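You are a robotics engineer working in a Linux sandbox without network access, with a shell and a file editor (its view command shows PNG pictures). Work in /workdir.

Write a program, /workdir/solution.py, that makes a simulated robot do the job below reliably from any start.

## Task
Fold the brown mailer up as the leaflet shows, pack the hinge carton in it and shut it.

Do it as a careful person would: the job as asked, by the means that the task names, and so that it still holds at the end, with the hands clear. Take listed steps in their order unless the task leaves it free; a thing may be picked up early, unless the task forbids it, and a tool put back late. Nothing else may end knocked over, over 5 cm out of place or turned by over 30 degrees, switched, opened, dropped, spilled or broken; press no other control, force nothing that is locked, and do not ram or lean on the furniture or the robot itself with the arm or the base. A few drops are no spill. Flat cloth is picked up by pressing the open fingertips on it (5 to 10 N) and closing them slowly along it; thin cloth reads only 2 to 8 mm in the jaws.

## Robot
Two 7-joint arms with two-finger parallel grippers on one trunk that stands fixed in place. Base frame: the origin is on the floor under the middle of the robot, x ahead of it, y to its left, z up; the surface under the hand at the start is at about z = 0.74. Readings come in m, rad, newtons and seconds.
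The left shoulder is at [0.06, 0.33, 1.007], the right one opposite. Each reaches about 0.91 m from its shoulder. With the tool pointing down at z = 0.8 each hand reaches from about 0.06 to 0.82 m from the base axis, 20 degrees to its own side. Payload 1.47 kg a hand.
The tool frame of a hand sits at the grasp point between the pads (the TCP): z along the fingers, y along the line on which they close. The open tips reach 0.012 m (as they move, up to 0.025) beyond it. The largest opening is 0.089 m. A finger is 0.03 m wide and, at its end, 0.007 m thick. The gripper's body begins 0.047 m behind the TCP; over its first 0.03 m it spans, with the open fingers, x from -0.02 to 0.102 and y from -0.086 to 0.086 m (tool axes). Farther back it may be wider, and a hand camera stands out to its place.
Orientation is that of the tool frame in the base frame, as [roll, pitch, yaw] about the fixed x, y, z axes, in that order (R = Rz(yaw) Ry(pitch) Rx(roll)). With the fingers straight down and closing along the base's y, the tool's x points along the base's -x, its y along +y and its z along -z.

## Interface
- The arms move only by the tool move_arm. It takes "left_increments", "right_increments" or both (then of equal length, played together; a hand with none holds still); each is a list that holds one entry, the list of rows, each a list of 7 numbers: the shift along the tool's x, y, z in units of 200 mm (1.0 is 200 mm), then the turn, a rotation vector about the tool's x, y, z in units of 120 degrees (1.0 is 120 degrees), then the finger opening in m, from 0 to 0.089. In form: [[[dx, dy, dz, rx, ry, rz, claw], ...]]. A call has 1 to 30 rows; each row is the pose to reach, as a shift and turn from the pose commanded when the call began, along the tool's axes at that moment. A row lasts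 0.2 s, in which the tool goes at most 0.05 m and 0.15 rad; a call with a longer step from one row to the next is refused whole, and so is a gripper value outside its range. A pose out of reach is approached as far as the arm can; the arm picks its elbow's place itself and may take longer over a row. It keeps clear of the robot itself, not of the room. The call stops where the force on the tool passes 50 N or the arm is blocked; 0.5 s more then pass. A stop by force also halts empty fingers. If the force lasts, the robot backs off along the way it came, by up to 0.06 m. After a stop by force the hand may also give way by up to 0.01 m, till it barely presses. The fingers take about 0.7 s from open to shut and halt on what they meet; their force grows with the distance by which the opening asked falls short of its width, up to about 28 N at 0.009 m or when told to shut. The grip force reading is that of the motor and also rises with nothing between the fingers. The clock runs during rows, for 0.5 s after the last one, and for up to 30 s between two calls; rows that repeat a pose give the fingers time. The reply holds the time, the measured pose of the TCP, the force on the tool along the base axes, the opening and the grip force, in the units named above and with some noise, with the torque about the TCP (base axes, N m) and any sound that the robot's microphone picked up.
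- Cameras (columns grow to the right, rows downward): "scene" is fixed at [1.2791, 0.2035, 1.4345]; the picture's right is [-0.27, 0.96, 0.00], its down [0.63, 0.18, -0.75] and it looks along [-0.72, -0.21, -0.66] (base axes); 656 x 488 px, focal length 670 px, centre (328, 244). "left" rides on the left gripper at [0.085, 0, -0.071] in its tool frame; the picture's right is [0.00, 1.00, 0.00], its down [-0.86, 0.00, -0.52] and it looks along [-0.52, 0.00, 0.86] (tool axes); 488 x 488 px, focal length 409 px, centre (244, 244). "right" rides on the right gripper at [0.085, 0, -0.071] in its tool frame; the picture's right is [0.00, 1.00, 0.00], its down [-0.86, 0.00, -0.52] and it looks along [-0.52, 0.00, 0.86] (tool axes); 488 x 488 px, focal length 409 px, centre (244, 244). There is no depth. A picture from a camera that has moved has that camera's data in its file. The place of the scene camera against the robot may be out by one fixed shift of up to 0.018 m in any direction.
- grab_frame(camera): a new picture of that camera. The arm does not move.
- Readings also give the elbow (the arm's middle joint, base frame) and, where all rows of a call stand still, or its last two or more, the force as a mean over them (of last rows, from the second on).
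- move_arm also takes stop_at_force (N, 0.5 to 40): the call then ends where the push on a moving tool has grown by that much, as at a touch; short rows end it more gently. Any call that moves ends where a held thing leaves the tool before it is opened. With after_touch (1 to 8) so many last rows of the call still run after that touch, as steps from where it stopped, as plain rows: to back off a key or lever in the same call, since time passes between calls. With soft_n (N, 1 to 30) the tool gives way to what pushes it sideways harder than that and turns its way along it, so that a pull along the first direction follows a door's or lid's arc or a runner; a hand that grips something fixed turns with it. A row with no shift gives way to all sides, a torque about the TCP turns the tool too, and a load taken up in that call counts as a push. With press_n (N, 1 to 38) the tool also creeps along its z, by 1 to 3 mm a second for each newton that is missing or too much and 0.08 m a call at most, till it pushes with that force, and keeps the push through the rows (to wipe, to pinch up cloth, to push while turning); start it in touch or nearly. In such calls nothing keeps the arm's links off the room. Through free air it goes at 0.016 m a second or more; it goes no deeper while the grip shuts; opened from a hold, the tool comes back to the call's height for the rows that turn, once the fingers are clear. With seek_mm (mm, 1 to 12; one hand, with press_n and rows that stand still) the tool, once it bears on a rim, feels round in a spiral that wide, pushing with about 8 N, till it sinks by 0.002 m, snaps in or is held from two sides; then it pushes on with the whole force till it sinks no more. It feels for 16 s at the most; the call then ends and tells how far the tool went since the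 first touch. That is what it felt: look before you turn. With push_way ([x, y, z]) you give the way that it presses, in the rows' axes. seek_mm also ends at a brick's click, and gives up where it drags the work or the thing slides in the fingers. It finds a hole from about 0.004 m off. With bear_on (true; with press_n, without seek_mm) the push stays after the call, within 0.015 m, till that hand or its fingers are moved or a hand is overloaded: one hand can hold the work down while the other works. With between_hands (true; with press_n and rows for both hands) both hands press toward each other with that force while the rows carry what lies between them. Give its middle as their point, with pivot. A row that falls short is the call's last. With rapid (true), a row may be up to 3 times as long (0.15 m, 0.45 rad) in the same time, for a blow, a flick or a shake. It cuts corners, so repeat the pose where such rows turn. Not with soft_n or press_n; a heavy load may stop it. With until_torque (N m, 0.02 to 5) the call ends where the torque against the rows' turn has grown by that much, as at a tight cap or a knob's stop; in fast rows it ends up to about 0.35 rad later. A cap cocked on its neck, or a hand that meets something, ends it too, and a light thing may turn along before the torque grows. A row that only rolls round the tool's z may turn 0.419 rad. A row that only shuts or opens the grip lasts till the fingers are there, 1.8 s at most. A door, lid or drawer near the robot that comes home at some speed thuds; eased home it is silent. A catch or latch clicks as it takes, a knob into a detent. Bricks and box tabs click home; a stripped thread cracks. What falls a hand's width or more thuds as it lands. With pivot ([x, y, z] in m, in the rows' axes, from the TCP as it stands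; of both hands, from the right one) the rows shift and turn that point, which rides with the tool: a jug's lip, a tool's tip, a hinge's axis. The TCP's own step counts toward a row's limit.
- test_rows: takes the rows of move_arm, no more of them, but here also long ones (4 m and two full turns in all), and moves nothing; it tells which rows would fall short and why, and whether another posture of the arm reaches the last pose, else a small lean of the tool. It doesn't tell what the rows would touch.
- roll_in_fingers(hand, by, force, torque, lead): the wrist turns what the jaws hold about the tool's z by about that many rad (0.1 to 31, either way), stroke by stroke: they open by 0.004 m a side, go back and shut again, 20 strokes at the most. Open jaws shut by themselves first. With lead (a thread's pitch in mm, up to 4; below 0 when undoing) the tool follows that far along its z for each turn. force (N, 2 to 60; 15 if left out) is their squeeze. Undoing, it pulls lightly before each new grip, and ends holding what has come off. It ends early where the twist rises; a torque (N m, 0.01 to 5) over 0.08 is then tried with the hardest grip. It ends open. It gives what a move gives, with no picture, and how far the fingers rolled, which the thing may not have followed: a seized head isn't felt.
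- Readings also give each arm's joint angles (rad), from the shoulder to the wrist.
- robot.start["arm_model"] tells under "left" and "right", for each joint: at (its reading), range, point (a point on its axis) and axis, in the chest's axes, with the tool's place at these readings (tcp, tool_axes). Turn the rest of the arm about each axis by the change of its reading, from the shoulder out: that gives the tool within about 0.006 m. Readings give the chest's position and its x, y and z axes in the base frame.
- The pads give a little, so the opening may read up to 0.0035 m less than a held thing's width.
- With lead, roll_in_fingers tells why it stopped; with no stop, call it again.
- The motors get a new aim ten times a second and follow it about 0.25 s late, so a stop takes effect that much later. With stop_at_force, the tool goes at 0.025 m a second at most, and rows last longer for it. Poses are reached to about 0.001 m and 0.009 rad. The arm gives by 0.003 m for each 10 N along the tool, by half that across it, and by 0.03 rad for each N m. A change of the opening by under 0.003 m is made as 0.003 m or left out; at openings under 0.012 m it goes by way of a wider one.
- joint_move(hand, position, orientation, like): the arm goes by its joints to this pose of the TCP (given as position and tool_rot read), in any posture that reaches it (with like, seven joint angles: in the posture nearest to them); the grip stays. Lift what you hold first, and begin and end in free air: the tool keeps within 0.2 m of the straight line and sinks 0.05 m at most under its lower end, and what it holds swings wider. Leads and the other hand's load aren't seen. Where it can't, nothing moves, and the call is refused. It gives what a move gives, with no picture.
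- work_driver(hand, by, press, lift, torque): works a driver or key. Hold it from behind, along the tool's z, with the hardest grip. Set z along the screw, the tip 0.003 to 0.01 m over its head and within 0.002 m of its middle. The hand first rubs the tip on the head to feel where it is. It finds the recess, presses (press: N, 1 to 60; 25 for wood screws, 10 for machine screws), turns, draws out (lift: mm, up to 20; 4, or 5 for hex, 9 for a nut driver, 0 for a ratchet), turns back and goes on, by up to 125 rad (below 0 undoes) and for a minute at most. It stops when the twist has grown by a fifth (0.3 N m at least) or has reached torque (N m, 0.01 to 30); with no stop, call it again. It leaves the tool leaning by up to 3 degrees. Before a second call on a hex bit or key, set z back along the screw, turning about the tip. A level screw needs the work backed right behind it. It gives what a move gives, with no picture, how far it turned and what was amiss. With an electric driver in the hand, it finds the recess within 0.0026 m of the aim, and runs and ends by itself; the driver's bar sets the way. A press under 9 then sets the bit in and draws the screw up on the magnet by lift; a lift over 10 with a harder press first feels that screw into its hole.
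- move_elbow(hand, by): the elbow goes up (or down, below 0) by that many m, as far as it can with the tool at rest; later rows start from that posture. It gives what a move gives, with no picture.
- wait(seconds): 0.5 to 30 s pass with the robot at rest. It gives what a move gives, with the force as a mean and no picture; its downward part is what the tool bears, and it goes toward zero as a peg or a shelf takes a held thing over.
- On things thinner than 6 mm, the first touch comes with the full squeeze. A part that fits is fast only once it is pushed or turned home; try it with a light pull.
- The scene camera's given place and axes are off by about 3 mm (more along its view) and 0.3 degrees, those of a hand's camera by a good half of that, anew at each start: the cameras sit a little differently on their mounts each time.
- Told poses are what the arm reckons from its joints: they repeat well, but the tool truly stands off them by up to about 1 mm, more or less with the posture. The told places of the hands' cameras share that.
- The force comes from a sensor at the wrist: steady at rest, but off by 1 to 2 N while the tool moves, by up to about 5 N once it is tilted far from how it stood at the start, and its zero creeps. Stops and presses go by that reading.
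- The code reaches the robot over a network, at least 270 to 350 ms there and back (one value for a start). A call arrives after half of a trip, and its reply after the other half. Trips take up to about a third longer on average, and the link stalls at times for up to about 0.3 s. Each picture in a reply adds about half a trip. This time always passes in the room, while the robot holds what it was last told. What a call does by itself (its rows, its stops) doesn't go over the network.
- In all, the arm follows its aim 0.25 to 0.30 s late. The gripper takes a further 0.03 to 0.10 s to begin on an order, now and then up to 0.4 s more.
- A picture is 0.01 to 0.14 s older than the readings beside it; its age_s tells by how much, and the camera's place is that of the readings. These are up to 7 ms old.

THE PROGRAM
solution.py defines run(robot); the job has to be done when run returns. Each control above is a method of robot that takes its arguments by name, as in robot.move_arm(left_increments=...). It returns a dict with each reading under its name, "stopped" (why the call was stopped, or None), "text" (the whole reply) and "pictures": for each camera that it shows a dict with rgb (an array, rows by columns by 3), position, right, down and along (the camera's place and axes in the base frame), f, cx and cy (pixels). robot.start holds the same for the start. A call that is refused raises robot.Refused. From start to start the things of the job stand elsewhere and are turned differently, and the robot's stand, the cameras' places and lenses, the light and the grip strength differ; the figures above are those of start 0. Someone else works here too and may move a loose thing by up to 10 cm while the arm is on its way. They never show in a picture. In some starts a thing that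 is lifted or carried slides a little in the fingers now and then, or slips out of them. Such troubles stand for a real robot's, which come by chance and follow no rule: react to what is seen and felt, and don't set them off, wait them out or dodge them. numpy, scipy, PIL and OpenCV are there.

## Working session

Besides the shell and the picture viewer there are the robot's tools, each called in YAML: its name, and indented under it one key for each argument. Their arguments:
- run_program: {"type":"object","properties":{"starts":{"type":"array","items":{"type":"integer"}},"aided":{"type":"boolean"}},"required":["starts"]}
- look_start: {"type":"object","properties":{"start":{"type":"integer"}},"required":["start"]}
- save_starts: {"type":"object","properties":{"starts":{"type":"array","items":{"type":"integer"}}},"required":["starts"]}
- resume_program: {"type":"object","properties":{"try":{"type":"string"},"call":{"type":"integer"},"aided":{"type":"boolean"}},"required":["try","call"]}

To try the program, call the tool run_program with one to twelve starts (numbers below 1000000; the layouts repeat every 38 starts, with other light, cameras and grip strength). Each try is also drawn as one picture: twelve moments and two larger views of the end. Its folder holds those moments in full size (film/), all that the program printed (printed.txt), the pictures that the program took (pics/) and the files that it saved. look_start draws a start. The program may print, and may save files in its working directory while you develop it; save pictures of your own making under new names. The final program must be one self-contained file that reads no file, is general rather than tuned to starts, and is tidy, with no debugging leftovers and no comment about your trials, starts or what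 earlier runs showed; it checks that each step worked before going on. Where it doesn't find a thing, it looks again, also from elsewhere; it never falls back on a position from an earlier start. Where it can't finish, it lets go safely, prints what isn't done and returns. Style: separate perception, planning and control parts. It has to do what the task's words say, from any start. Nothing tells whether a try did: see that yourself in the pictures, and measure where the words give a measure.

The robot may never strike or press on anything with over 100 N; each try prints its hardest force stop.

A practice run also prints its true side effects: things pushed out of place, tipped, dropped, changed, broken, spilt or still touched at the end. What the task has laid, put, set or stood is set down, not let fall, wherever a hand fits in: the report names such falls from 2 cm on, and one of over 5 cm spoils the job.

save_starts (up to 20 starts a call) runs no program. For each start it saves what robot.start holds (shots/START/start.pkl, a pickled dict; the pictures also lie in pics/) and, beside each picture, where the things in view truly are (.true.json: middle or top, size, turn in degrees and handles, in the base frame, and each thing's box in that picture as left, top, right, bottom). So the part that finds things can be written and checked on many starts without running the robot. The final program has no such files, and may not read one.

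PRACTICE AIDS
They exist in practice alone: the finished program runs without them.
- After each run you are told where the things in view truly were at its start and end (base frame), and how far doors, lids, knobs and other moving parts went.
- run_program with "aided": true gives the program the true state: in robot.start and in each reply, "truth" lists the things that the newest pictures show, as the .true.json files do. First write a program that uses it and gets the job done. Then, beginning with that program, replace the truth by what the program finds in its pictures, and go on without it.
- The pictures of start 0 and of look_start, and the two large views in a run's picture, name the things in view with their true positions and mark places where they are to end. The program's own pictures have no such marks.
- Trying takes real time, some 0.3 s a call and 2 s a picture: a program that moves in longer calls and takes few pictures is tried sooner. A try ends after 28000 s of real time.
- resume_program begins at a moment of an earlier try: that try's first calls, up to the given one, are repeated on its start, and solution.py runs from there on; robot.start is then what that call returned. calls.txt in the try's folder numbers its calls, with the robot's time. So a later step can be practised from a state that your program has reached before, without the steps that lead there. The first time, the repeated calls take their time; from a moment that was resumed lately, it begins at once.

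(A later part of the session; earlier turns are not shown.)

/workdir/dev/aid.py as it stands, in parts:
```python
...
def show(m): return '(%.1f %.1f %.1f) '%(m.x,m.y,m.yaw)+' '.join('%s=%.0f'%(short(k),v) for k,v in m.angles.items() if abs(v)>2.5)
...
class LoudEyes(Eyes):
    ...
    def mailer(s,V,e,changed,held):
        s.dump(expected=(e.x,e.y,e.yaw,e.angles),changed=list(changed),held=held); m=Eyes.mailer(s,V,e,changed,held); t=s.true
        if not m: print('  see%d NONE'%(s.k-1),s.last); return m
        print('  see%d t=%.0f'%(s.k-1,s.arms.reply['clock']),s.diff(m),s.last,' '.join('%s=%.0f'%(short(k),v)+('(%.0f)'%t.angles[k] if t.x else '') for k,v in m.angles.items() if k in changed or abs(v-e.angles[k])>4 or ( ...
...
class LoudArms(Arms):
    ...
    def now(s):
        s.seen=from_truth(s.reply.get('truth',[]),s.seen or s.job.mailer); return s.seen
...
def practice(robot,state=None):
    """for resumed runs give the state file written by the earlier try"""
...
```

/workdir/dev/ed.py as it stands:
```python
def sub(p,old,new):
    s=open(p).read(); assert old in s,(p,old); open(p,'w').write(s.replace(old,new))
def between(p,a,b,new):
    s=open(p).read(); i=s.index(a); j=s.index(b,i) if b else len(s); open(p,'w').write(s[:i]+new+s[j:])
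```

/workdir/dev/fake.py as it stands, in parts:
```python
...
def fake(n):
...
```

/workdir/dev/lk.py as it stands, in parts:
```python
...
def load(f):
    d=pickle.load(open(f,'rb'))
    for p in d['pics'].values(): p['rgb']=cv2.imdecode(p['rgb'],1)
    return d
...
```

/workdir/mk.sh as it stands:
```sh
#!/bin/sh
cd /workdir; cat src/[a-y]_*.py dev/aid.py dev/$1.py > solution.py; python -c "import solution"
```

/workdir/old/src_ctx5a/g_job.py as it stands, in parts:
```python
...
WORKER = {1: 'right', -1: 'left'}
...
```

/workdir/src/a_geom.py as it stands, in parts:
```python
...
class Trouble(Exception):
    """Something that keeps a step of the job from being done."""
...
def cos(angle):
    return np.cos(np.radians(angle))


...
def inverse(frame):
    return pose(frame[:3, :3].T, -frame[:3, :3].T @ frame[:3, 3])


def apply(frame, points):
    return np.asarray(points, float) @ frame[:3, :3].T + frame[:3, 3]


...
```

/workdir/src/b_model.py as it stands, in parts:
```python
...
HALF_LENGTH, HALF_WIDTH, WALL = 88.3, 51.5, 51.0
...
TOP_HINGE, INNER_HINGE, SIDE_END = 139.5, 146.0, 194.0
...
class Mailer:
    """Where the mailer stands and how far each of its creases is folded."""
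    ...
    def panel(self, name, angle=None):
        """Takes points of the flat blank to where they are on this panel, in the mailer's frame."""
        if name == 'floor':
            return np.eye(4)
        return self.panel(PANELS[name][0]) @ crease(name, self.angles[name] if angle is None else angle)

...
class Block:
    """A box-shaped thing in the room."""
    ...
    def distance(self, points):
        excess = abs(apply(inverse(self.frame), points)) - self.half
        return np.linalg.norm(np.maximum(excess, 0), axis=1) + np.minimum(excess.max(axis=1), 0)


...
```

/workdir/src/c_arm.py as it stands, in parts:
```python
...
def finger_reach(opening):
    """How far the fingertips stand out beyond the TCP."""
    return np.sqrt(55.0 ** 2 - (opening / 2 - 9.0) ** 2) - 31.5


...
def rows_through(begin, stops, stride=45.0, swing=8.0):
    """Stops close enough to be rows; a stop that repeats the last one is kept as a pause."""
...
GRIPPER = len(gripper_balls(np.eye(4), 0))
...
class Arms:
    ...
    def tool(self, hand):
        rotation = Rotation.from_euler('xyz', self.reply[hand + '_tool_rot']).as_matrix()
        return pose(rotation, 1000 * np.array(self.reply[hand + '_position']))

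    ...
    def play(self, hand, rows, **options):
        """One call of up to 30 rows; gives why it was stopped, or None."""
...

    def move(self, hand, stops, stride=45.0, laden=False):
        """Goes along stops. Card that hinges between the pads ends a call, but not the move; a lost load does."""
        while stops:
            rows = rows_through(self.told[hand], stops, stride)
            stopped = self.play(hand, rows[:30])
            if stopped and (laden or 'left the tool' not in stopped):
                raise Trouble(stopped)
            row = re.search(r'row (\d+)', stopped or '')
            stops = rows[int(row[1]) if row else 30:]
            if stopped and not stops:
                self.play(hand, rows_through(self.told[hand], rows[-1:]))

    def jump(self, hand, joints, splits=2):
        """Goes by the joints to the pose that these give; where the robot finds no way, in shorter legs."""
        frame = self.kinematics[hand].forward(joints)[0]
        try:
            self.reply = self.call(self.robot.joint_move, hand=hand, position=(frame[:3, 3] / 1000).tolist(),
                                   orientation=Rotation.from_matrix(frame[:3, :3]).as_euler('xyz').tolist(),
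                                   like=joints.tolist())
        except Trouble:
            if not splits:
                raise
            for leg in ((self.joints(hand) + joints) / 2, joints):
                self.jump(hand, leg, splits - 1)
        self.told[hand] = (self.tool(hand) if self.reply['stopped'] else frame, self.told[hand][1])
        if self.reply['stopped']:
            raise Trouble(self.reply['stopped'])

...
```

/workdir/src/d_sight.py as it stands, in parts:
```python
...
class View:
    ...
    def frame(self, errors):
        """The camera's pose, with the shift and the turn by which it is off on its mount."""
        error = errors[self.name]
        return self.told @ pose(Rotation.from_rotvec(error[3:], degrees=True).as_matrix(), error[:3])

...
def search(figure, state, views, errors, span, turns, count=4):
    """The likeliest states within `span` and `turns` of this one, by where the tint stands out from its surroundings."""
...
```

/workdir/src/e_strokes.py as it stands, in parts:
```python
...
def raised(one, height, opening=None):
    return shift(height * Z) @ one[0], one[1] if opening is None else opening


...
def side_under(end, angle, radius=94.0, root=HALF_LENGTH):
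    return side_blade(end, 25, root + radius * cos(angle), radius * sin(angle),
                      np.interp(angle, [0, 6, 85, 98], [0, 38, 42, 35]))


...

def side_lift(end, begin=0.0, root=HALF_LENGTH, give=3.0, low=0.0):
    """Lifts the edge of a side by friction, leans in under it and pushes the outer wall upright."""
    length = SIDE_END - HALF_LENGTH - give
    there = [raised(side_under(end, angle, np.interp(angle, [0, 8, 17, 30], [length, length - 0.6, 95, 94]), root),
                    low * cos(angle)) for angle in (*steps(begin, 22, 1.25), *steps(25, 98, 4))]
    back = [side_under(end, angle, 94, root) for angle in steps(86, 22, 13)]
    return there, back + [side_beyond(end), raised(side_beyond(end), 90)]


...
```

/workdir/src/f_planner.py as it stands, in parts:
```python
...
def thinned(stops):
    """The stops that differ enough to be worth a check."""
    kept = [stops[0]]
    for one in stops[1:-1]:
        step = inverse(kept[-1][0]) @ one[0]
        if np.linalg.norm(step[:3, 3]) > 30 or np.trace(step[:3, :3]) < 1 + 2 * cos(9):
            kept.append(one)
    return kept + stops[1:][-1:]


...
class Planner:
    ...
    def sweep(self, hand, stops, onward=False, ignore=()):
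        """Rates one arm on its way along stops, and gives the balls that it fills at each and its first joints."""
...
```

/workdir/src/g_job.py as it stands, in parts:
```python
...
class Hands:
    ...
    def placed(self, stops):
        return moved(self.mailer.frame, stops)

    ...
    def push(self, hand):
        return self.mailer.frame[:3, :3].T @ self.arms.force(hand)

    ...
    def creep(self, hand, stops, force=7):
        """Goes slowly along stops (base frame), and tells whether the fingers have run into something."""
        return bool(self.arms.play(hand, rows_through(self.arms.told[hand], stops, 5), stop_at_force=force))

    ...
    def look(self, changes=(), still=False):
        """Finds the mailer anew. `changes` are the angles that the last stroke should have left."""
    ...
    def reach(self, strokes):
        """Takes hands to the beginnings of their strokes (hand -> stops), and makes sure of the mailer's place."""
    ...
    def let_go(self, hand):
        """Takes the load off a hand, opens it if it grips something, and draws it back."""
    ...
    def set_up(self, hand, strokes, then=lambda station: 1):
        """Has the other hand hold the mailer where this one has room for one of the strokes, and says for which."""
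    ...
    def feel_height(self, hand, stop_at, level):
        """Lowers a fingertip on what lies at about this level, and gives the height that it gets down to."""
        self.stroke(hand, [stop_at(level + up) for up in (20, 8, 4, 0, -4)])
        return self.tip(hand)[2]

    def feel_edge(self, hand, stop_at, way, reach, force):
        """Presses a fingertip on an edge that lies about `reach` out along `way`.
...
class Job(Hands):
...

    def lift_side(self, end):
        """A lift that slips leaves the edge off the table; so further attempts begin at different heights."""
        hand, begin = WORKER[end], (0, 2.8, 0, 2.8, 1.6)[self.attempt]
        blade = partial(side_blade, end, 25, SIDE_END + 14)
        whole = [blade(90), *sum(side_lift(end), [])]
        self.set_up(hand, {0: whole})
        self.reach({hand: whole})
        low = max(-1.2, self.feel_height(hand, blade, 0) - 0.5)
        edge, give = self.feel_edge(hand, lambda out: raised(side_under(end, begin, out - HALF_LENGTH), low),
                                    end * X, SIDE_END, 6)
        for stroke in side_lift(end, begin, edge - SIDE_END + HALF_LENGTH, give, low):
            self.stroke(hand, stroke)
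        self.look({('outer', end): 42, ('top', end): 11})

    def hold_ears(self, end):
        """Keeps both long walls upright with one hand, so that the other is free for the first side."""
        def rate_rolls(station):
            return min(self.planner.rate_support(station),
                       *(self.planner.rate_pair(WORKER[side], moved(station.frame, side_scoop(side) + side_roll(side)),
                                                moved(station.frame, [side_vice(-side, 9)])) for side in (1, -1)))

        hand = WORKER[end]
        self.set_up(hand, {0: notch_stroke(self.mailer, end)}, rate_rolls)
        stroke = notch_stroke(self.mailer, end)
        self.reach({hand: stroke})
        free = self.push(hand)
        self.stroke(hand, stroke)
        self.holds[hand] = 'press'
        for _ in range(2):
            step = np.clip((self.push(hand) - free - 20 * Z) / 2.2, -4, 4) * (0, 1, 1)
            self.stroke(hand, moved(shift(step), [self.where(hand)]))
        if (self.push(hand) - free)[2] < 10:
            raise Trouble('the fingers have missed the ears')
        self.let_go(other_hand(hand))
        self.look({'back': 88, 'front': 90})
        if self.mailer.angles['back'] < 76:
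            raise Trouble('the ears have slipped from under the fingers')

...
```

```bash
cd /workdir && sed -n 134,146p runs/050_start72/calls.txt; cat /tmp/f0.txt /tmp/f1.txt | cut -c1-400; python - <<'EOF'
import sys; sys.path.insert(0,'dev')
from ed import *
between('src/g_job.py','    def lift_side(','    def hold_ears(','''    def lift_side(self, end):
        """A lift that slips leaves the edge off the table, so every other attempt goes in under it at once."""
        hand, blade = WORKER[end], partial(side_blade, end, 25)
        whole = [blade(SIDE_END + 14, 90), *sum(side_lift(end), [])]
        self.set_up(hand, {0: whole})
        self.reach({hand: whole})
        low = max(-1.2, self.feel_height(hand, lambda up: blade(SIDE_END + 14, up), 0) - 0.5)
        if self.attempt % 2:
            self.stroke(hand, [raised(side_under(end, 2.6, radius), low) for radius in (118, 106, 101)], stride=5)
            strokes = side_lift(end, HALF_LENGTH, 6, low, 2.8)
        else:
            edge, give = self.feel_edge(hand, lambda out: blade(out, low), end * X, SIDE_END, 6)
            strokes = side_lift(end, edge - SIDE_END + HALF_LENGTH, give, low)
        for stroke in strokes:
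            self.stroke(hand, stroke)
        self.look({('outer', end): 42, ('top', end): 11})

''')
sub('src/e_strokes.py','def side_lift(end, begin=0.0, root=HALF_LENGTH, give=3.0, low=0.0):','def side_lift(end, root=HALF_LENGTH, give=3.0, low=0.0, begin=0.0):')
EOF
cat > dev/e19.py <<'EOF'
def run(robot):
    j=practice(robot,'/workdir/runs/050_start72/state05.pkl'); j.arms.loud=True
    j.arms.told['right']=(j.arms.tool('right'),88.)
    j.attempt=1
    stroke=j.stroke
    def slow(hand,stops,**o):
        if len(stops)<30: return stroke(hand,stops,**o)
        j.arms.loud=False
        for a in range(0,20,2):
            stroke(hand,stops[a:a+2]); m=j.arms.now(); T=inverse(j.mailer.frame)@j.arms.tool(hand)
            c=apply(inverse(j.mailer.frame)@m.frame@m.panel(('inner',1)),(SIDE_END,25,0))+1.2*Z
            print(a,[round(m.angles[k,1],1) for k in ('outer','top','inner')], 'corner in tool',(apply(inverse(T),c)-finger_reach(0)*Z)[1:],'F',j.push(hand)[::2],'lean %.0f'%np.degrees(np.arccos(-T[2,2])))
        stroke(hand,stops[20:]); j.arms.loud=True
    j.stroke=slow
    j.lift_side(1)
EOF
./mk.sh e19
```

```text
134 282.9 s move_arm
135 285.6 s move_arm
136 288.2 s move_arm
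137 290.0 s move_arm
138 293.7 s joint_move
139 294.1 s grab_frame
140 294.6 s grab_frame
141 295.2 s grab_frame
142 298.8 s move_arm
143 302.0 s joint_move
144 304.1 s move_arm
145 305.5 s move_arm
146 307.2 s move_arm
survey t=16 [] [] 0 t=570 jumps 74 cpu 10 0(587, 49, -4) 1(480, 81, -90) 3(480, 91, -90) 18['drag r lean 60 [-92.  91.]', 'drag r lean 30 [-92.  91.]', 'drag r lean 30 [-70.  69.]']
survey t=16 [] [] 2 t=558 jumps 70 cpu 8 0(612, 33, -6) 1(480, 31, -90) 3(480, 41, -90) 18['drag r lean 45 [-106.   75.]', 'drag l lean 30 [-106.   75.]']
survey t=16 ['outlook:0.55'] [] 4 t=554 jumps 71 cpu 9 0(533, 128, -2) 1(480, 137, -75) 3(480, 137, -90) 9(480, 137, -120) 18['drag l lean 30 [-128.  -22.]']
survey t=16 [] [] 6 t=553 jumps 68 cpu 6 0(549, 71, 28) 1(480, 87, -90) 18['drag r lean 30 [-80. 102.]', 'drag r lean 30 [-80. 102.]']
survey t=14 ['outlook:-inf'] [] 8 t=564 jumps 74 cpu 8 0(583, 188, 5) 1(480, 181, -75) 3(480, 191, -90) 18['drag r lean 45 [-84.  99.]', 'drag r lean 30 [-84.  99.]']
survey t=19 [] [] 10 t=561 jumps 72 cpu 7 0(590, 70, -34) 1(480, 81, -90) 3(480, 91, -90) 18['drag r lean 30 [-82. 101.]', 'drag r lean 30 [-63.  78.]']
survey t=14 ['outlook:-inf'] [] 12 t=563 jumps 71 cpu 9 0(622, 167, -7) 1(480, 231, -105) 2(480, 231, -60) 3(480, 231, -90) 18['drag r lean 30 [-66. 112.]', 'drag l lean 30 [-66. 112.]']
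survey t=14 ['outlook:-inf'] [] 1 t=549 jumps 68 cpu 10 0(656, 236, -24) 1(480, 231, -90) 2(480, 231, -60) 3(480, 231, -90) 18['drag l lean 30 [-80. 103.]']
survey t=16 [] [] 3 t=563 jumps 72 cpu 8 0(590, -43, -10) 1(480, -13, -90) 3(520, -13, -105) 18(480, -13, -90)['drag r lean 30 [-67. 111.]', 'drag l lean 30 [-45.  75.]']
survey t=16 ['outlook:0.05'] [] 5 t=557 jumps 73 cpu 8 0(514, 163, -28) 1(480, 187, -90) 2(480, 187, -75) 3(480, 187, -105) 18['drag r lean 30 [-92.  92.]']
survey t=16 [] [] 7 t=546 jumps 69 cpu 7 0(588, 42, -18) 1(480, 81, -90) 3(480, 91, -90) 18['drag r lean 45 [-111.   68.]']
survey t=19 [] [] 9 t=553 jumps 69 cpu 8 0(571, 79, 32) 1(480, 87, -90) 18['drag r lean 30 [-89.  95.]', 'drag r lean 30 [-87.  93.]']
survey t=14 ['outlook:-inf'] [] 11 t=570 jumps 73 cpu 12 0(536, 232, 28) 1(520, 231, -90) 2(480, 231, -60) 3(480, 241, -90) 18['drag l lean 45 [-88.  95.]', 'drag l lean 30 [-82.  95.]']
survey t=16 [] [] 13 t=557 jumps 71 cpu 8 0(517, 46, -20) 1(480, 81, -90) 3(480, 91, -90) 18['drag r lean 45 [-110.   70.]', 'drag r lean 30 [-100.   64.]']
```

resume_program:
  try: "050_start72"
  call: 138
  aided: true

```text
start 72: the program ran to its end; ended at 331 s after 21 calls; force stops 0; side effects: rb box front is still touched; picture: runs/054_start72/film.png
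truly, at the start (base frame, m): brown mailer middle [0.614, 0.223, 0.741], turned -176.0 degrees; hinge carton middle [0.85, 0.03, 0.753], turned 144.0 degrees; brown mailer inside top [0.614, 0.219, 0.743], turned -176.0 degrees; mailer leaflet middle [0.65, -0.154, 0.873], turned 180.0 degrees; brown mailer right front ear middle [0.502, 0.291, 0.741], turned to -0.0 degrees (shut 90.0, open 0.0); brown mailer right lid wing middle [0.53, 0.064, 0.741], turned to 0.0 degrees (shut 90.0, open 0.0); brown mailer right inner wall middle [0.443, 0.211, 0.741], turned to 0.0 degrees (shut 90.0, open 0.0); brown mailer right wall top middle [0.471, 0.213, 0.741], turned to -0.0 degrees (shut 90.0, open 0.0); brown mailer right outer wall middle [0.5, 0.215, 0.741], turned to -0.0 degrees (shut 90.0, open 0.0); brown mailer tuck flap middle [0.63, 0.0, 0.741], turned to -0.0 degrees (shut 90.0, open 0.0); brown mailer front wall middle [0.608, 0.3, 0.741], turned to 0.0 degrees (shut 90.0, open 0.0); brown mailer right back ear middle [0.512, 0.14, 0.741], turned to 0.0 degrees (shut 90.0, open 0.0); brown mailer lid middle [0.625, 0.071, 0.741], turned to -0.0 degrees (shut 90.0, open 0.0); brown mailer back wall middle [0.619, 0.146, 0.741], turned to -0.0 degrees (shut 90.0, open 0.0); brown mailer left front ear middle [0.715, 0.306, 0.741], turned to -0.0 degrees (shut 90.0, open 0.0); brown mailer left lid wing middle [0.72, 0.077, 0.741], turned to 0.0 degrees (shut 90.0, open 0.0)
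truly, at the end (base frame, m): brown mailer middle [0.481, 0.237, 0.741], turned 90.0 degrees; hinge carton middle [0.85, 0.03, 0.753], turned 144.0 degrees; brown mailer inside top [0.477, 0.237, 0.743], turned 90.0 degrees; brown mailer front wall middle [0.533, 0.237, 0.767], turned to 90.2 degrees (shut 90.0, open 0.0); brown mailer right front ear middle [0.533, 0.344, 0.766], turned to -0.5 degrees (shut 90.0, open 0.0); brown mailer right outer wall middle [0.481, 0.351, 0.742], turned to 0.0 degrees (shut 90.0, open 0.0); brown mailer right wall top middle [0.481, 0.38, 0.742], turned to -0.0 degrees (shut 90.0, open 0.0); brown mailer back wall middle [0.414, 0.237, 0.762], turned to 52.6 degrees (shut 90.0, open 0.0); brown mailer left front ear middle [0.511, 0.151, 0.766], turned to 88.7 degrees (shut 90.0, open 0.0); brown mailer right back ear middle [0.415, 0.344, 0.76], turned to -1.2 degrees (shut 90.0, open 0.0); brown mailer right inner wall middle [0.481, 0.408, 0.742], turned to -0.0 degrees (shut 90.0, open 0.0); brown mailer left outer wall middle [0.482, 0.129, 0.758], turned to 40.8 degrees (shut 90.0, open 0.0); brown mailer left back ear middle [0.433, 0.151, 0.774], turned to 87.5 degrees (shut 90.0, open 0.0); brown mailer lid middle [0.369, 0.237, 0.822], turned to 0.6 degrees (shut 90.0, open 0.0); brown mailer right lid wing middle [0.368, 0.332, 0.823], turned to 0.2 degrees (shut 90.0, open 0.0); brown mailer left wall top middle [0.482, 0.108, 0.778], turned to 14.9 degrees (shut 90.0, open 0.0)
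truly, parts that move: brown mailer right front ear turns from 90 (shut) to 0 (open) degrees: -0 at the start, -0.6 to -0 on the way, -0.5 at the end; brown mailer right lid wing turns from 90 (shut) to 0 (open) degrees: 0 at the start, 0 to 0.3 on the way, 0.2 at the end; brown mailer right inner wall turns from 90 (shut) to 0 (open) degrees: 0 at the start, 0 to 0 on the way, -0 at the end; brown mailer right wall top turns from 90 (shut) to 0 (open) degrees: -0 at the start, -0 to -0 on the way, -0 at the end; brown mailer right outer wall turns from 90 (shut) to 0 (open) degrees: -0 at the start, -0 to -0 on the way, 0 at the end; brown mailer tuck flap turns from 90 (shut) to 0 (open) degrees: -0 at the start, -0 to -0 on the way, -0 at the end; brown mailer front wall turns from 90 (shut) to 0 (open) degrees: 0 at the start, 0 to 90.3 on the way, 90.2 at the end; brown mailer right back ear turns from 90 (shut) to 0 (open) degrees: 0 at the start, -1.3 to 0 on the way, -1.2 at the end
   296 r[178.  -60.1 258.1] F[-0.6 -0.2 -0.3] g0.0 box [0.6 0.7] -0 t0 front=90 back=52 fe+=89 be+=88 t+=9
   301 r[214.4  25.    1.1] F[ 0.9 -4.1  9.3] g0.0 box [0.6 0.7] -0 t0 
   303 r[198.1  25.5   3.5] F[3.9 0.3 0.6] g0.0 box [-1.4  1.7] -0 t0 
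0 [-0.0, 11.1, 0.2] corner in tool [-7.5 -4.4] F [3.5 0.3] lean 25
   ELBOW off 2 room 5 right [ 7.  6. -2. 20. 13.  6. -6.] [ 7.  6. -2. 20. 14.  6. -6.]
2 [0.0, 13.9, 1.8] corner in tool [-7.4 -4.5] F [ 3.3 -0.1] lean 38
   ELBOW off 1 room 8 right [ 7.  6. -2. 20. 13.  6. -6.] [ 7.  6. -2. 20. 13.  6. -6.]
4 [0.0, 17.0, 3.6] corner in tool [-7.2 -4.2] F [ 3.  -0.2] lean 38
   ELBOW off 1 room 9 right [ 7.  5. -2. 20. 13.  7. -6.] [ 7.  5. -2. 20. 14.  7. -6.]
6 [0.1, 19.9, 5.4] corner in tool [-7.3 -4.3] F [3.8 0.2] lean 39
8 [0.0, 22.3, 6.8] corner in tool [-7.1 -4.3] F [4.5 0.5] lean 39
10 [0.0, 25.7, 8.9] corner in tool [-7.2 -4.3] F [4.1 0.6] lean 39
12 [0.9, 27.7, 9.9] corner in tool [-7.1 -4.4] F [3.6 0.4] lean 39
14 [2.8, 28.0, 10.0] corner in tool [-7.1 -4.2] F [3.9 0.6] lean 39
16 [5.9, 29.2, 10.6] corner in tool [-7.4 -4.3] F [3.4 0.5] lean 39
18 [11.8, 32.0, 12.0] corner in tool [-8.  -5.6] F [ 2.3 -0.3] lean 39
   323 r[210.7  25.2 125.9] F[-0.2  0.1 -0.7] g0.0 box [0.6 0.7] -0 t0 o+=41 t+=15
   325 r[215.4  25.  136.1] F[ 0.   0.  -0.7] g87.7 box [0.6 0.7] -0 t0 
  see0 t=329 err -1.7 -1.5 0.4 1526/0.79/1.0 o+=42(41) t+=14(15) (480 239 -90)
```

```bash
cd /workdir && sleep 20; cat /tmp/f0.txt /tmp/f1.txt | sed 's/.*\] \[\] //; s/18\[.*//; s/t=[0-9]* jumps [0-9]* cpu [0-9]*//' | cut -c1-200
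```

```text
0  0(587, 49, -4) 1(480, 81, -90) 3(480, 91, -90) 
2  0(612, 33, -6) 1(480, 31, -90) 3(480, 41, -90) 
4  0(533, 128, -2) 1(480, 137, -75) 3(480, 137, -90) 9(480, 137, -120) 
6  0(549, 71, 28) 1(480, 87, -90) 
8  0(583, 188, 5) 1(480, 181, -75) 3(480, 191, -90) 
10  0(590, 70, -34) 1(480, 81, -90) 3(480, 91, -90) 
12  0(622, 167, -7) 1(480, 231, -105) 2(480, 231, -60) 3(480, 231, -90) 
14  0(636, 238, -16) 1(480, 231, -105) 2(480, 231, -60) 3(480, 231, -90) 
16  0(543, 54, 4) 1(480, 81, -90) 3(480, 91, -90) 
18  0(503, 88, -24) 1(480, 131, -90) 3(480, 141, -90) 
20  0(567, 58, 5) 1(480, 81, -90) 3(480, 91, -90) 
22  0(590, 59, -32) 1(480, 82, -105) 2(480, 82, -90) 3(480, 92, -90) 
24  0(566, 59, 1) 1(480, 81, -90) 3(480, 91, -90) 
26  0(566, 87, -12) 1(480, 83, -90) 3(480, 93, -90) 9(480, 83, -105) 
28  0(496, 2, -7) 1(480, 31, -90) 3(480, 41, -90) 
30  0(613, 53, -17) 1(480, 81, -90) 3(480, 91, -90) 
32  0(635, 216, -8) 1(480, 231, -105) 2(480, 231, -60) 3(480, 231, -90) 
34  0(614, 223, 4) 1(480, 231, -60) 3(480, 231, -90) 
1  0(656, 236, -24) 1(480, 231, -90) 2(480, 231, -60) 3(480, 231, -90) 
3  0(590, -43, -10) 1(480, -13, -90) 3(520, -13, -105) 18(480, -13, -90)['drag r lean 30 [-67. 111.]', 'drag l lean 30 [-45.  75.]']
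5  0(514, 163, -28) 1(480, 187, -90) 2(480, 187, -75) 3(480, 187, -105) 
7  0(588, 42, -18) 1(480, 81, -90) 3(480, 91, -90) 
9  0(571, 79, 32) 1(480, 87, -90) 
11  0(536, 232, 28) 1(520, 231, -90) 2(480, 231, -60) 3(480, 241, -90) 
13  0(517, 46, -20) 1(480, 81, -90) 3(480, 91, -90) 
15  0(444, 98, -31) 1(480, 131, -75) 3(480, 141, -90) 
17  0(563, 32, 32) 1(480, 81, -90) 3(480, 91, -90) 
19  0(518, 156, 0) 1(480, 181, -75) 3(480, 191, -90) 
21  0(525, 146, -4) 1(480, 181, -75) 3(480, 191, -90) 
23  0(557, 88, 4) 1(480, 81, -90) 3(480, 91, -90) 
25  0(651, 168, -33) 1(480, 184, -105) 2(480, 184, -75) 3(480, 194, -90) 9(480, 184, -105) 
27  0(544, 103, -9) 1(480, 133, -75) 3(480, 143, -90) 9(480, 133, -105) 
29  0(611, 126, 1) 1(480, 131, -75) 3(480, 141, -90) 
31  0(615, 117, -9) 1(480, 137, -105) 2(480, 137, -90) 
33  0(516, -19, -54) 1(480, 31, -90) 3(480, 41, -90) 
```

```bash
cd /workdir && cat > /tmp/t1.py <<'EOF'
import sys; sys.path.insert(0,'/workdir/dev'); sys.argv=['x']
from fake import *
d=pickle.load(open('/workdir/runs/050_start72/state05.pkl','rb'))
j,r=fake(34); print()
j.planner.things={k:Block(*v) for k,v in d['things'].items()}; j.mailer=Mailer(*d['mailer'])
print(j.planner.things['leaflet'].frame[:3,3], j.planner.things['carton'].frame[:3,3], show(j.mailer), d['rim'])
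blade=partial(side_blade,1,25)
whole=j.placed([blade(SIDE_END + 14, 90), *sum(side_lift(1), [])])
rating,bodies,q=j.planner.sweep('right',whole); print(rating,q)
for b,s in zip(bodies,thinned(whole)):
    g=j.planner.things['leaflet'].distance(b[:,:3])-b[:,3]; print('%.0f'%np.degrees(np.arccos(-s[0][2,2])),g[:GRIPPER].argmin(),'%.1f'%g[:GRIPPER].min(),g[GRIPPER:].argmin(),'%.1f'%g[GRIPPER:].min())
EOF
OMP_NUM_THREADS=1 python /tmp/t1.py
```

```text
survey t=14 ['outlook:-inf'] [] 
[ 649.6 -132.4  872.6] [848.8  34.7 753. ] (480.3 237.6 -89.9) front=90 back=49 fe+=88 be+=88 341.7989986573749
0.7971717480659496 [ 1.3  0.6 -0.7  1.8  0.5  1.   0.4]
0 4 97.4 14 134.7
0 4 64.4 14 103.6
15 4 47.7 14 49.8
31 6 24.6 14 19.9
39 6 41.6 14 24.5
40 6 69.0 14 40.1
41 6 98.7 14 59.3
42 6 127.5 14 79.6
41 6 94.0 14 56.1
39 6 55.1 14 31.9
28 6 33.9 14 23.0
28 6 81.4 14 52.3
```

```bash
cd /workdir && python - <<'EOF'
import sys; sys.path.insert(0,'dev')
from ed import *
sub('src/e_strokes.py','np.interp(angle, [0, 6, 85, 98], [0, 38, 42, 35])','np.interp(angle, [0, 8, 18, 85, 98], [0, 28, 38, 42, 35])')
sub('src/g_job.py','''for radius in (118, 106, 101)], stride=5)
            strokes = side_lift(end, HALF_LENGTH, 6, low, 2.8)''','''for radius in (118, 102)], stride=5)
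            strokes = side_lift(end, HALF_LENGTH, 4.5, low, 2.6)''')
sub('src/f_planner.py','1 + 2 * cos(9)','1 + 2 * cos(6)')
EOF
OMP_NUM_THREADS=1 python /tmp/t1.py; ./mk.sh e19; sed -n 300,345p src/g_job.py; awk '/^-- 1 /,/^-- 2 /' runs/050_start71/log.txt | cut -c1-200; awk '/^-- 18 /,/^-- 19 /' runs/050_start71/log.txt | cut -c1-200
```

```text
survey t=14 ['outlook:-inf'] [] 
[ 649.6 -132.4  872.6] [848.8  34.7 753. ] (480.3 237.6 -89.9) front=90 back=49 fe+=88 be+=88 341.7989986573749
0.9263251926079209 [ 1.3  0.6 -0.7  1.8  0.5  1.   0.4]
0 4 97.4 14 134.7
0 4 64.4 14 103.6
9 4 56.4 14 72.7
17 4 48.5 14 47.3
26 6 36.6 14 30.2
32 6 33.4 14 24.5
38 6 38.6 14 23.7
40 6 69.6 14 41.1
41 6 99.0 14 60.0
42 6 127.5 14 80.0
35 6 159.9 14 108.8
41 6 133.1 14 84.1
41 6 94.3 14 56.6
39 6 55.9 14 32.8
28 6 33.9 14 23.2
28 6 81.4 14 52.4
            self.stroke('left', front_pry(place, flip, edge - WALL, give, low))
        self.stroke('left', front_stroke(place, flip, sway, edge - WALL))
        self.let_go('right')
        self.look({'front': 73})

    def break_back(self):
        """Starts the back wall's crease: the wall is pinned and the floor swung up."""
        spots = [pin((55, -75), bearing(toward), 42, bearing(toward + roll)) for toward in (-30, -55) for roll in (-90, 90)]
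        grips = [wall_grip(-1, lean, flip) for lean in (10, 30) for flip in (-1, 1)]

        def rate_spot(station, spot, body):
            return self.planner.rate('right', moved(station.frame, [raised(spot, 110), spot]), body)

        def rate(option):
            station, grip = option
            rating, body = self.planner.rate_slide('left', grip, self.mailer, station, wall_entry(self.mailer, grip, 44),
                                                   floor_tilt(grip))
            return rating if rating < 0 else min(rating, rated(spots, lambda spot: 1.5 * rate_spot(station, spot, body))[0])

        station, grip = best(itertools.product(self.planner.stations(self.mailer, False), grips), rate)
        onward = [(place.frame @ grip[0], 0.0) for place in self.planner.slide(self.mailer, station)]
        self.park('right')
        self.take_hold('left', grip, 44, moved(inverse(self.mailer.frame), onward + moved(station.frame, floor_tilt(grip))))
        self.slide_to(station)
        tilt = floor_tilt(self.where('left'))
        body = self.planner.sweep('left', self.placed(tilt), True)[1][-1]
        self.bear_on('right', best(spots, lambda spot: rate_spot(self.mailer, spot, body)), 24)
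        self.stroke('left', tilt + tilt[:5:-2] + [tilt[6]])
        self.let_go('right')
        self.stroke('left', tilt[5::-1])
        self.look({'back': 27})

    def fold_back(self):
        """One hand pins a side while the other draws the back wall up by the tuck."""
        self.hold_with('left')
        grip, spot = self.where('left'), pin((122, 10), X, 45, Y)

        def rate(option):
            station, stroke = option
            rating, _ = self.planner.rate_slide('left', grip, self.mailer, station)
            return rating if rating < 0 else min(rating, self.planner.rate_pair(
                'left', moved(station.frame, stroke), moved(station.frame, [raised(spot, 110), spot])))

        strokes = [back_stroke(self.mailer, 35, flip) for flip in (-1, 1)]
        station, stroke = best(itertools.product(self.planner.stations(self.mailer), strokes), rate)
        self.slide_to(station)
-- 1 back wall's crease t=94
   101 l[-178.1   58.7  259.4] F[ 0.2 -0.1  0. ] g44.1/0N box [0.6 1.4] -0 t0 
  see7 t=105 err -0.3 -1.7 0.2 1819/0.93/0.9  (513 -21 -54) 
   108 l[-40.3  60.5  66.3] F[0.1 0.2 0.1] g44.1/0N box [0.6 1.4] -0 t0 
   111 l[-31.5  61.3  18.7] F[ 0.1 -0.2  0. ] g44.1/0N box [0.6 1.4] -0 t0 
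   118 l[-31.3  51.3  18.2] F[ 0.7 -0.2  2.1] g3.2 box [ 1.6 -0.6] -0 t0 front=89
   121 l[-59.9  66.8  17.8] F[0.2 0.1 0.6] g3.2 box [-63.7   5.3] -36 t0 
  see8 t=125 err 0.4 -1.1 0.1 1857/0.82/0.9  (479 34 -90) 
   (break_back rates 0.76)
   129 r[175.9 -61.2 258.2] F[ 0.1 -0.1 -0.3] g0.0 box [-0.4 -0.4] -0 t0 
   134 r[ 54.8 -74.4   8.5] F[-0.  -0.2 -0.2] g0.0 box [-0.4 -0.4] -0 t0 
   136 r[ 54.9 -75.5   7.3] F[ 1.8 -2.4 17.1] g0.0 box [-0.4 -0.4] -0 t0 
   137 r[ 54.9 -75.4   7.3] F[ 1.2 -3.5 23. ] g0.0 box [-0.4 -0.4] -0 t0 
   140 l[-34.3  22.8  81.5] F[-0.5  1.5 -0.6] g3.2 STOP stopped in row 10 (left hand): the held thing left the tool; the commanded pose  box [-0.4 -5.4] -0 t25 front=93 back=22 lid=2
   ELBOW off 166 room 272 left [  6.   2.  -1.  24.  -0.   1. -10.] [ 13.   8. -12.  19. -19.  -8.  10.]
   144 l[-32.5  32.5  66.3] F[ 0.7 -0.9  0.5] g3.2 box [ 0.6 -4.4] -0 t15 back=15 lid=0
   146 r[ 62.3 -78.3 135.5] F[-0.2  0.  -0.5] g0.0 box [-0.4 -3.4] -0 t14 front=95
   148 l[-33.7  52.1  38.5] F[-0.7  0.1  1.1] g3.2 STOP stopped in row 6 (left hand): the force on the tool passed its limit at 50 N (th box [-0.4  0.6] -0 t0 front=90 back=16
Trouble with the back wall's crease: stopped in row 6 (left hand): the force on the tool passed its limit at 50 N (the readings are from after the stop); the commanded pose is now the measured one
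   150 r[ 94.9 -97.4 251.6] F[-0.1 -0.1 -0.3] g0.0 box [-0.4  1.6] -0 t0 
   153 l[-54.4  50.8 157.2] F[-0.3  0.1  0.1] g31.9/0N box [-0.4 -0.4] -0 t3 front=71
   162 l[-346.6  -77.6  358.9] F[-0.1  0.3  0.1] g88.0 box [-0.4 -0.4] -0 t2 
   166 r[413.6 -82.9 359. ] F[ 0.4 -0.4 -0.2] g88.0 box [-0.4 -0.4] -0 t2 
  see9 NONE 444/0.11/1.6
  see10 NONE 984/0.23/1.8
  see11 t=182 err 0.6 -0.8 0.3 2946/0.74/0.8 front=77(71) back=12(17) lid=4(0) (479 33 -90) TILT 2
   190 l[-40.2  72.  299.2] F[-0.4  0.1  0.1] g43.7/0N box [-0.6  0.8] -0 t2 
  see12 t=194 err 1.2 -0.9 0.2 1311/0.78/1.1  (479 33 -90) TILT 2
   197 l[-40.4  57.7  66.1] F[0.1 0.2 0.2] g43.7/0N box [-0.6  0.8] -0 t2 
   200 l[-31.8  58.1  18.7] F[0. 0. 0.] g43.7/0N box [-0.6  0.8] -0 t2 
   208 l[-31.9  50.8  18.6] F[-0.1 -0.1  0.4] g3.2 box [-1.6 -0.2] -0 t4 front=85
   209 l[-34.   52.5  18.4] F[0.  0.5 0.7] g3.2 box [-3.6  0.8] -0 t4 
  see13 NONE 1214/0.54/1.0
  see14 t=217 err 0.9 0.2 -0.4 1217/0.64/1.0 front=102(85) (480 36 -90) TILT 4
   (break_back rates 0.68)
   221 r[ 41.1  69.9 298.4] F[ 0.4 -0.2 -0.4] g0.0 box [-0.9  0.2] 0 t4 
   228 r[ 54.7 -74.3  10. ] F[-0.9  1.1  1.4] g0.0 box [-0.9  0.2] 0 t4 back=8
   229 r[ 55.3 -75.1   7.2] F[ 1.4 -2.  18. ] g0.0 box [-0.9  0.2] 0 t5 back=5
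   230 r[ 55.3 -75.1   7.2] F[ 1.4 -0.9 23.2] g0.0 box [-0.9  0.2] 0 t5 
   235 l[-30.6 -36.1 113.5] F[0.1 1.6 0.2] g2.7 STOP stopped in row 17 (left hand): the held thing left the tool; the commanded pose  box [ -1.9 -34.8] 1 t69 front=75 back=67 o+=-2
   237 l[-30.8  32.9  65.1] F[-1.2 -0.5  0.4] g3.2 box [-2.9 -5.9] -1 t22 front=88 back=22 o+=2
   239 r[ 61.2 -79.7 135.7] F[ 0.  -0.3 -0.5] g0.0 box [-2.9 -5.9] 0 t22 
   242 l[-29.6  53.3  27.1] F[-1.5 -4.4 17.3] g3.2 box [-1.9  1.2] 0 t0 front=89
   243 r[ 69.3 -85.5 145.3] F[-0.2 -0.3 -0.5] g88.4 box [-1.9 -0.6] 0 t0 
  see15 t=247 err 1.5 -0.7 -0.6 1554/0.70/0.9 back=22(23) (481 36 -91) 
-- 2 back wall t=247
-- 18 packing t=694
   698 l[-81.4  51.3 126.5] F[-0.   0.4  0. ] g19.9/0N box [-0.1 -0.2] -0 t0 
  carton31 (array([ 713.3, -169.2,  753. ]), 176) true (array([ 716., -169.,  753.]), 175)
  carton32 (array([ 714.9, -168.7,  753. ]), 175) true (array([ 716., -169.,  753.]), 175)
   711 r[203.6 250.7  45.4] F[ 0.1 -0.3 -0.3] g0.0 box [-0.1 -0.2] -0 t0 
   713 r[203.3 250.7  35.2] F[ 0.1 -0.2  0.2] g0.0 STOP stopped in row 4 (right hand): the force on the tool changed by as much as was a box [-0.1 -0.2] -0 t0 
   717 r[ 79.5 217.9  34.9] F[ 2.7 -0.4  5.6] g0.0 box [-0.1 -0.2] -0 t0 
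   718 r[ 78.6 216.4  81.7] F[ 0.3 -0.5 -0.8] g0.0 box [-0.1 -0.2] -0 t0 
  carton33 (array([683.7, -47.7, 753. ]), 165) true (array([686., -47., 753.]), 164)
   725 r[417.9 -74.7 359.3] F[ 0.2 -0.2 -0.7] g88.0 box [-0.1 -0.2] -0 t0 
  carton34 (array([684.7, -46.9, 753. ]), 164) true (array([686., -47., 753.]), 164)
   732 r[ 79.8 218.9  45.5] F[ 0.2 -0.4 -0.3] g0.0 box [-0.1 -0.2] -0 t0 
   733 r[ 79.8 219.1  35. ] F[ 0.1 -0.4  0.1] g0.0 STOP stopped in row 4 (right hand): the force on the tool changed by as much as was a box [-0.1 -0.2] -0 t0 
   736 r[ -2.6 192.3  34.8] F[ 2.1 -0.5  5.4] g0.0 box [-0.1 -0.2] -0 t0 
   738 r[ -3.  190.5  81.1] F[ 0.1 -0.2 -0.4] g0.0 box [-0.1 -0.2] -0 t0 
  carton35 (array([659.3,  34.3, 753. ]), 159) true (array([662.,  35., 753.]), 158)
   745 r[417.2 -74.1 359. ] F[ 0.2  0.  -0.8] g87.6 box [-0.1 -0.2] -0 t0 
   750 l[-342.2  -82.7  358.7] F[ 0.2  0.4 -0.2] g88.0 box [-0.1 -0.2] -0 t0 
  carton36 (array([660.2,  34.6, 753. ]), 158) true (array([662.,  35., 753.]), 158)
   758 l[  0.8 181.5  55.5] F[ 0.2  0.2 -0.3] g88.0 box [-0.1 -0.2] -0 t0 
   760 l[  0.5 181.3  24.8] F[-0.2  0.4 -0.1] g88.0 box [-0.1 -0.2] -0 t0 
   764 l[  0.5 181.3  12.8] F[-0.1  0.3 -0.1] g0.0 box [-0.1 -0.2] -0 t0 
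Trouble with the packing: the carton is not in the jaws
   766 l[  0.3 181.5 132.7] F[ 0.3  0.2 -0.4] g0.0 box [-0.1 -0.2] -0 t0 
   774 l[-342.1  -82.7  359.1] F[-0.1  0.6 -0.1] g88.0 box [-0.1 -0.2] -0 t0 
  see37 t=780 err 0.7 -1.6 0.5 2466/0.85/0.8  (477 36 -91) 
  carton38 (array([641.1, -55.3, 753. ]), 155) true (array([643., -55., 753.]), 156)
  carton39 (array([641. , -55.1, 753. ]), 156) true (array([643., -55., 753.]), 156)
   795 l[ 90.2 165.2  56.3] F[ 0.1  0.1 -0.6] g88.0 box [-0.7  1.6] -0 t0 
   798 l[ 90.1 164.7  25.1] F[-0.1  0.1 -0.1] g88.0 box [-0.7  1.6] -0 t0 
   802 l[ 89.9 164.5  14.3] F[ 0.1  0.3 -0.1] g50.0 box [-0.7  1.6] -0 t0 
   803 l[ 89.3 164.   21.7] F[ 0.1  0.1 -1.9] g50.0 box [-0.7  1.6] -0 t0 
   807 l[ -0.2 135.3  25.2] F[-0.4  0.4 -1.8] g50.0 box [-0.7  1.6] -0 t0 
  see40 t=807 err 0.4 -0.4 0.1 1028/0.91/1.0  (479 37 -91) 
   812 l[ 0.4  1.1 35.9] F[-0.   0.7 -2. ] g50.0 box [-0.7  1.6] -0 t1 
   814 l[ 0.1  1.7 23.4] F[0.8 0.5 0.5] g50.0 box [-0.7  0.6] -0 t0 
   818 l[ -0.3  93.4 146.9] F[ 0.1  0.5 -0.6] g20.4/0N box [0.3 1.6] -0 t0 
   820 l[ -0.4  96.7 159.9] F[-0.   0.6 -0.4] g88.4 box [0.3 1.6] -0 t0 
  see41 t=822 err 0.5 -2.4 -0.3 2386/0.88/0.8  (477 36 -91) 
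  carton42 (array([495.4,  35.8, 756. ]), 89) true (array([478.,  37., 756.]), -91)
-- 19 shutting t=822
```

resume_program:
  try: "050_start72"
  call: 138
  aided: true

```text
start 72: the program ran to its end; ended at 330 s after 21 calls; force stops 0; side effects: rb box front is still touched; picture: runs/055_start72/film.png
truly, at the start (base frame, m): brown mailer middle [0.614, 0.223, 0.741], turned -176.0 degrees; hinge carton middle [0.85, 0.03, 0.753], turned 144.0 degrees; brown mailer inside top [0.614, 0.219, 0.743], turned -176.0 degrees; mailer leaflet middle [0.65, -0.154, 0.873], turned 180.0 degrees; brown mailer right front ear middle [0.502, 0.291, 0.741], turned to -0.0 degrees (shut 90.0, open 0.0); brown mailer right lid wing middle [0.53, 0.064, 0.741], turned to 0.0 degrees (shut 90.0, open 0.0); brown mailer right inner wall middle [0.443, 0.211, 0.741], turned to 0.0 degrees (shut 90.0, open 0.0); brown mailer right wall top middle [0.471, 0.213, 0.741], turned to -0.0 degrees (shut 90.0, open 0.0); brown mailer right outer wall middle [0.5, 0.215, 0.741], turned to -0.0 degrees (shut 90.0, open 0.0); brown mailer tuck flap middle [0.63, 0.0, 0.741], turned to -0.0 degrees (shut 90.0, open 0.0); brown mailer front wall middle [0.608, 0.3, 0.741], turned to 0.0 degrees (shut 90.0, open 0.0); brown mailer right back ear middle [0.512, 0.14, 0.741], turned to 0.0 degrees (shut 90.0, open 0.0); brown mailer lid middle [0.625, 0.071, 0.741], turned to -0.0 degrees (shut 90.0, open 0.0); brown mailer back wall middle [0.619, 0.146, 0.741], turned to -0.0 degrees (shut 90.0, open 0.0); brown mailer left front ear middle [0.715, 0.306, 0.741], turned to -0.0 degrees (shut 90.0, open 0.0); brown mailer left lid wing middle [0.72,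 0.077, 0.741], turned to 0.0 degrees (shut 90.0, open 0.0)
truly, at the end (base frame, m): brown mailer middle [0.481, 0.237, 0.742], turned 90.0 degrees; hinge carton middle [0.85, 0.03, 0.753], turned 144.0 degrees; brown mailer inside top [0.477, 0.237, 0.743], turned 90.0 degrees; brown mailer front wall middle [0.533, 0.237, 0.767], turned to 90.2 degrees (shut 90.0, open 0.0); brown mailer right front ear middle [0.533, 0.344, 0.766], turned to -0.5 degrees (shut 90.0, open 0.0); brown mailer right outer wall middle [0.481, 0.351, 0.742], turned to 0.1 degrees (shut 90.0, open 0.0); brown mailer right wall top middle [0.481, 0.38, 0.742], turned to -0.0 degrees (shut 90.0, open 0.0); brown mailer back wall middle [0.414, 0.237, 0.762], turned to 52.5 degrees (shut 90.0, open 0.0); brown mailer left front ear middle [0.511, 0.151, 0.766], turned to 88.7 degrees (shut 90.0, open 0.0); brown mailer right back ear middle [0.415, 0.344, 0.76], turned to -1.2 degrees (shut 90.0, open 0.0); brown mailer right inner wall middle [0.481, 0.408, 0.742], turned to -0.0 degrees (shut 90.0, open 0.0); brown mailer left outer wall middle [0.481, 0.129, 0.758], turned to 40.9 degrees (shut 90.0, open 0.0); brown mailer left back ear middle [0.433, 0.151, 0.774], turned to 87.5 degrees (shut 90.0, open 0.0); brown mailer lid middle [0.369, 0.237, 0.822], turned to 0.6 degrees (shut 90.0, open 0.0); brown mailer right lid wing middle [0.368, 0.332, 0.823], turned to 0.2 degrees (shut 90.0, open 0.0); brown mailer left wall top middle [0.482, 0.108, 0.778], turned to 15.1 degrees (shut 90.0, open 0.0)
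truly, parts that move: brown mailer right front ear turns from 90 (shut) to 0 (open) degrees: -0 at the start, -0.6 to -0 on the way, -0.5 at the end; brown mailer right lid wing turns from 90 (shut) to 0 (open) degrees: 0 at the start, 0 to 0.3 on the way, 0.2 at the end; brown mailer right inner wall turns from 90 (shut) to 0 (open) degrees: 0 at the start, 0 to 0 on the way, -0 at the end; brown mailer right wall top turns from 90 (shut) to 0 (open) degrees: -0 at the start, -0 to -0 on the way, -0 at the end; brown mailer right outer wall turns from 90 (shut) to 0 (open) degrees: -0 at the start, -0 to 0.1 on the way, 0.1 at the end; brown mailer tuck flap turns from 90 (shut) to 0 (open) degrees: -0 at the start, -0 to -0 on the way, -0 at the end; brown mailer front wall turns from 90 (shut) to 0 (open) degrees: 0 at the start, 0 to 90.3 on the way, 90.2 at the end; brown mailer right back ear turns from 90 (shut) to 0 (open) degrees: 0 at the start, -1.3 to 0 on the way, -1.2 at the end
   296 r[178.  -60.1 258.1] F[-0.6 -0.2 -0.3] g0.0 box [0.6 0.7] -0 t0 front=90 back=52 fe+=89 be+=88 t+=9
   301 r[214.4  25.    1.1] F[ 0.9 -4.1  9.3] g0.0 box [0.6 0.7] -0 t0 
   303 r[199.1  25.4   4.1] F[ 3.2 -0.1  0.4] g0.0 box [-1.4  1.7] -0 t0 
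0 [0.0, 10.8, 0.0] corner in tool [-6.8 -4.1] F [3.7 0.1] lean 13
2 [0.0, 13.9, 1.8] corner in tool [-6.7 -4.3] F [3.9 0.2] lean 22
4 [0.4, 17.3, 3.8] corner in tool [-7.2 -4.8] F [3.1 0.3] lean 29
6 [0.4, 19.5, 5.1] corner in tool [-7.3 -4.7] F [3.5 0.2] lean 31
8 [0.6, 22.4, 6.8] corner in tool [-7.  -4.6] F [ 3.5 -0.1] lean 33
10 [0.4, 25.5, 8.7] corner in tool [-6.7 -4.7] F [3.4 0.3] lean 36
12 [1.1, 27.3, 9.8] corner in tool [-6.8 -4.9] F [3.8 0.3] lean 38
14 [3.1, 27.8, 9.9] corner in tool [-6.8 -4.7] F [3.4 0.2] lean 38
16 [5.6, 29.5, 10.9] corner in tool [-7.  -4.6] F [3.3 0.3] lean 38
18 [12.2, 32.0, 11.9] corner in tool [-7.8 -6. ] F [ 1.9 -0.4] lean 39
   323 r[210.2  25.4 126.4] F[-0.1 -0.1 -0.5] g0.0 box [0.6 0.7] -0 t0 o+=41 t+=15
   325 r[215.9  25.4 136.2] F[-0.1  0.1 -0.6] g87.7 box [0.6 0.7] -0 t0 
  see0 t=328 err -1.6 -1.3 0.4 1559/0.81/1.0 o+=42(41) t+=14(15) (480 239 -90)
```

```bash
cd /workdir && python - <<'EOF'
import sys; sys.path.insert(0,'dev')
from ed import *
between('src/c_arm.py','    def move(self','    def jump(','''    def move(self, hand, stops, stride=45.0, laden=False, **options):
        """Goes along stops, and tells whether it has ended at a touch that the options ask for.

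        Card that hinges between the pads ends a call, but not the move; a lost load does.
        """
        while stops:
            rows = rows_through(self.told[hand], stops, stride)
            stopped = self.play(hand, rows[:30], **options)
            if stopped and (laden or 'left the tool' not in stopped):
                if 'stop_at_force' in options:
                    return True
                raise Trouble(stopped)
            row = re.search(r'row (\\d+)', stopped or '')
            stops = rows[int(row[1]) if row else 30:]
            if stopped and not stops:
                self.play(hand, rows_through(self.told[hand], rows[-1:]), **options)
        return False

''')
sub('src/g_job.py','return bool(self.arms.play(hand, rows_through(self.arms.told[hand], stops, 5), stop_at_force=force))','return self.arms.move(hand, stops, 5, stop_at_force=force)')
sub('src/g_job.py','''        self.stroke('left', tilt[5::-1])
''','''        if self.creep('left', self.placed(tilt[5::-1]), 8):
            self.let_go('left')
''')
sub('src/g_job.py','''        """Starts the back wall's crease: the wall is pinned and the floor swung up."""
''','''        """Starts the back wall's crease: the wall is pinned and the floor swung up.

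        If the floor is down again too early, the front wall has slid in the jaws and needs a new grip.
        """
''')
EOF
grep -n "creep(" src/*.py; ./mk.sh e18
```

```text
src/g_job.py:45:    def creep(self, hand, stops, force=7):
src/g_job.py:138:            self.creep(hand, [raised(self.arms.told[hand], -75)], 4)
src/g_job.py:158:        if self.creep(hand, self.placed(entry[2:])):
src/g_job.py:332:        if self.creep('left', self.placed(tilt[5::-1]), 8):
src/g_job.py:530:        if self.creep(hand, [(grip[0], WIDE)]):
src/g_job.py:548:        if self.creep(hand, [raised(touch, -7)], 3):
src/g_job.py:581:        self.creep(hand, self.placed(down), 5)
```

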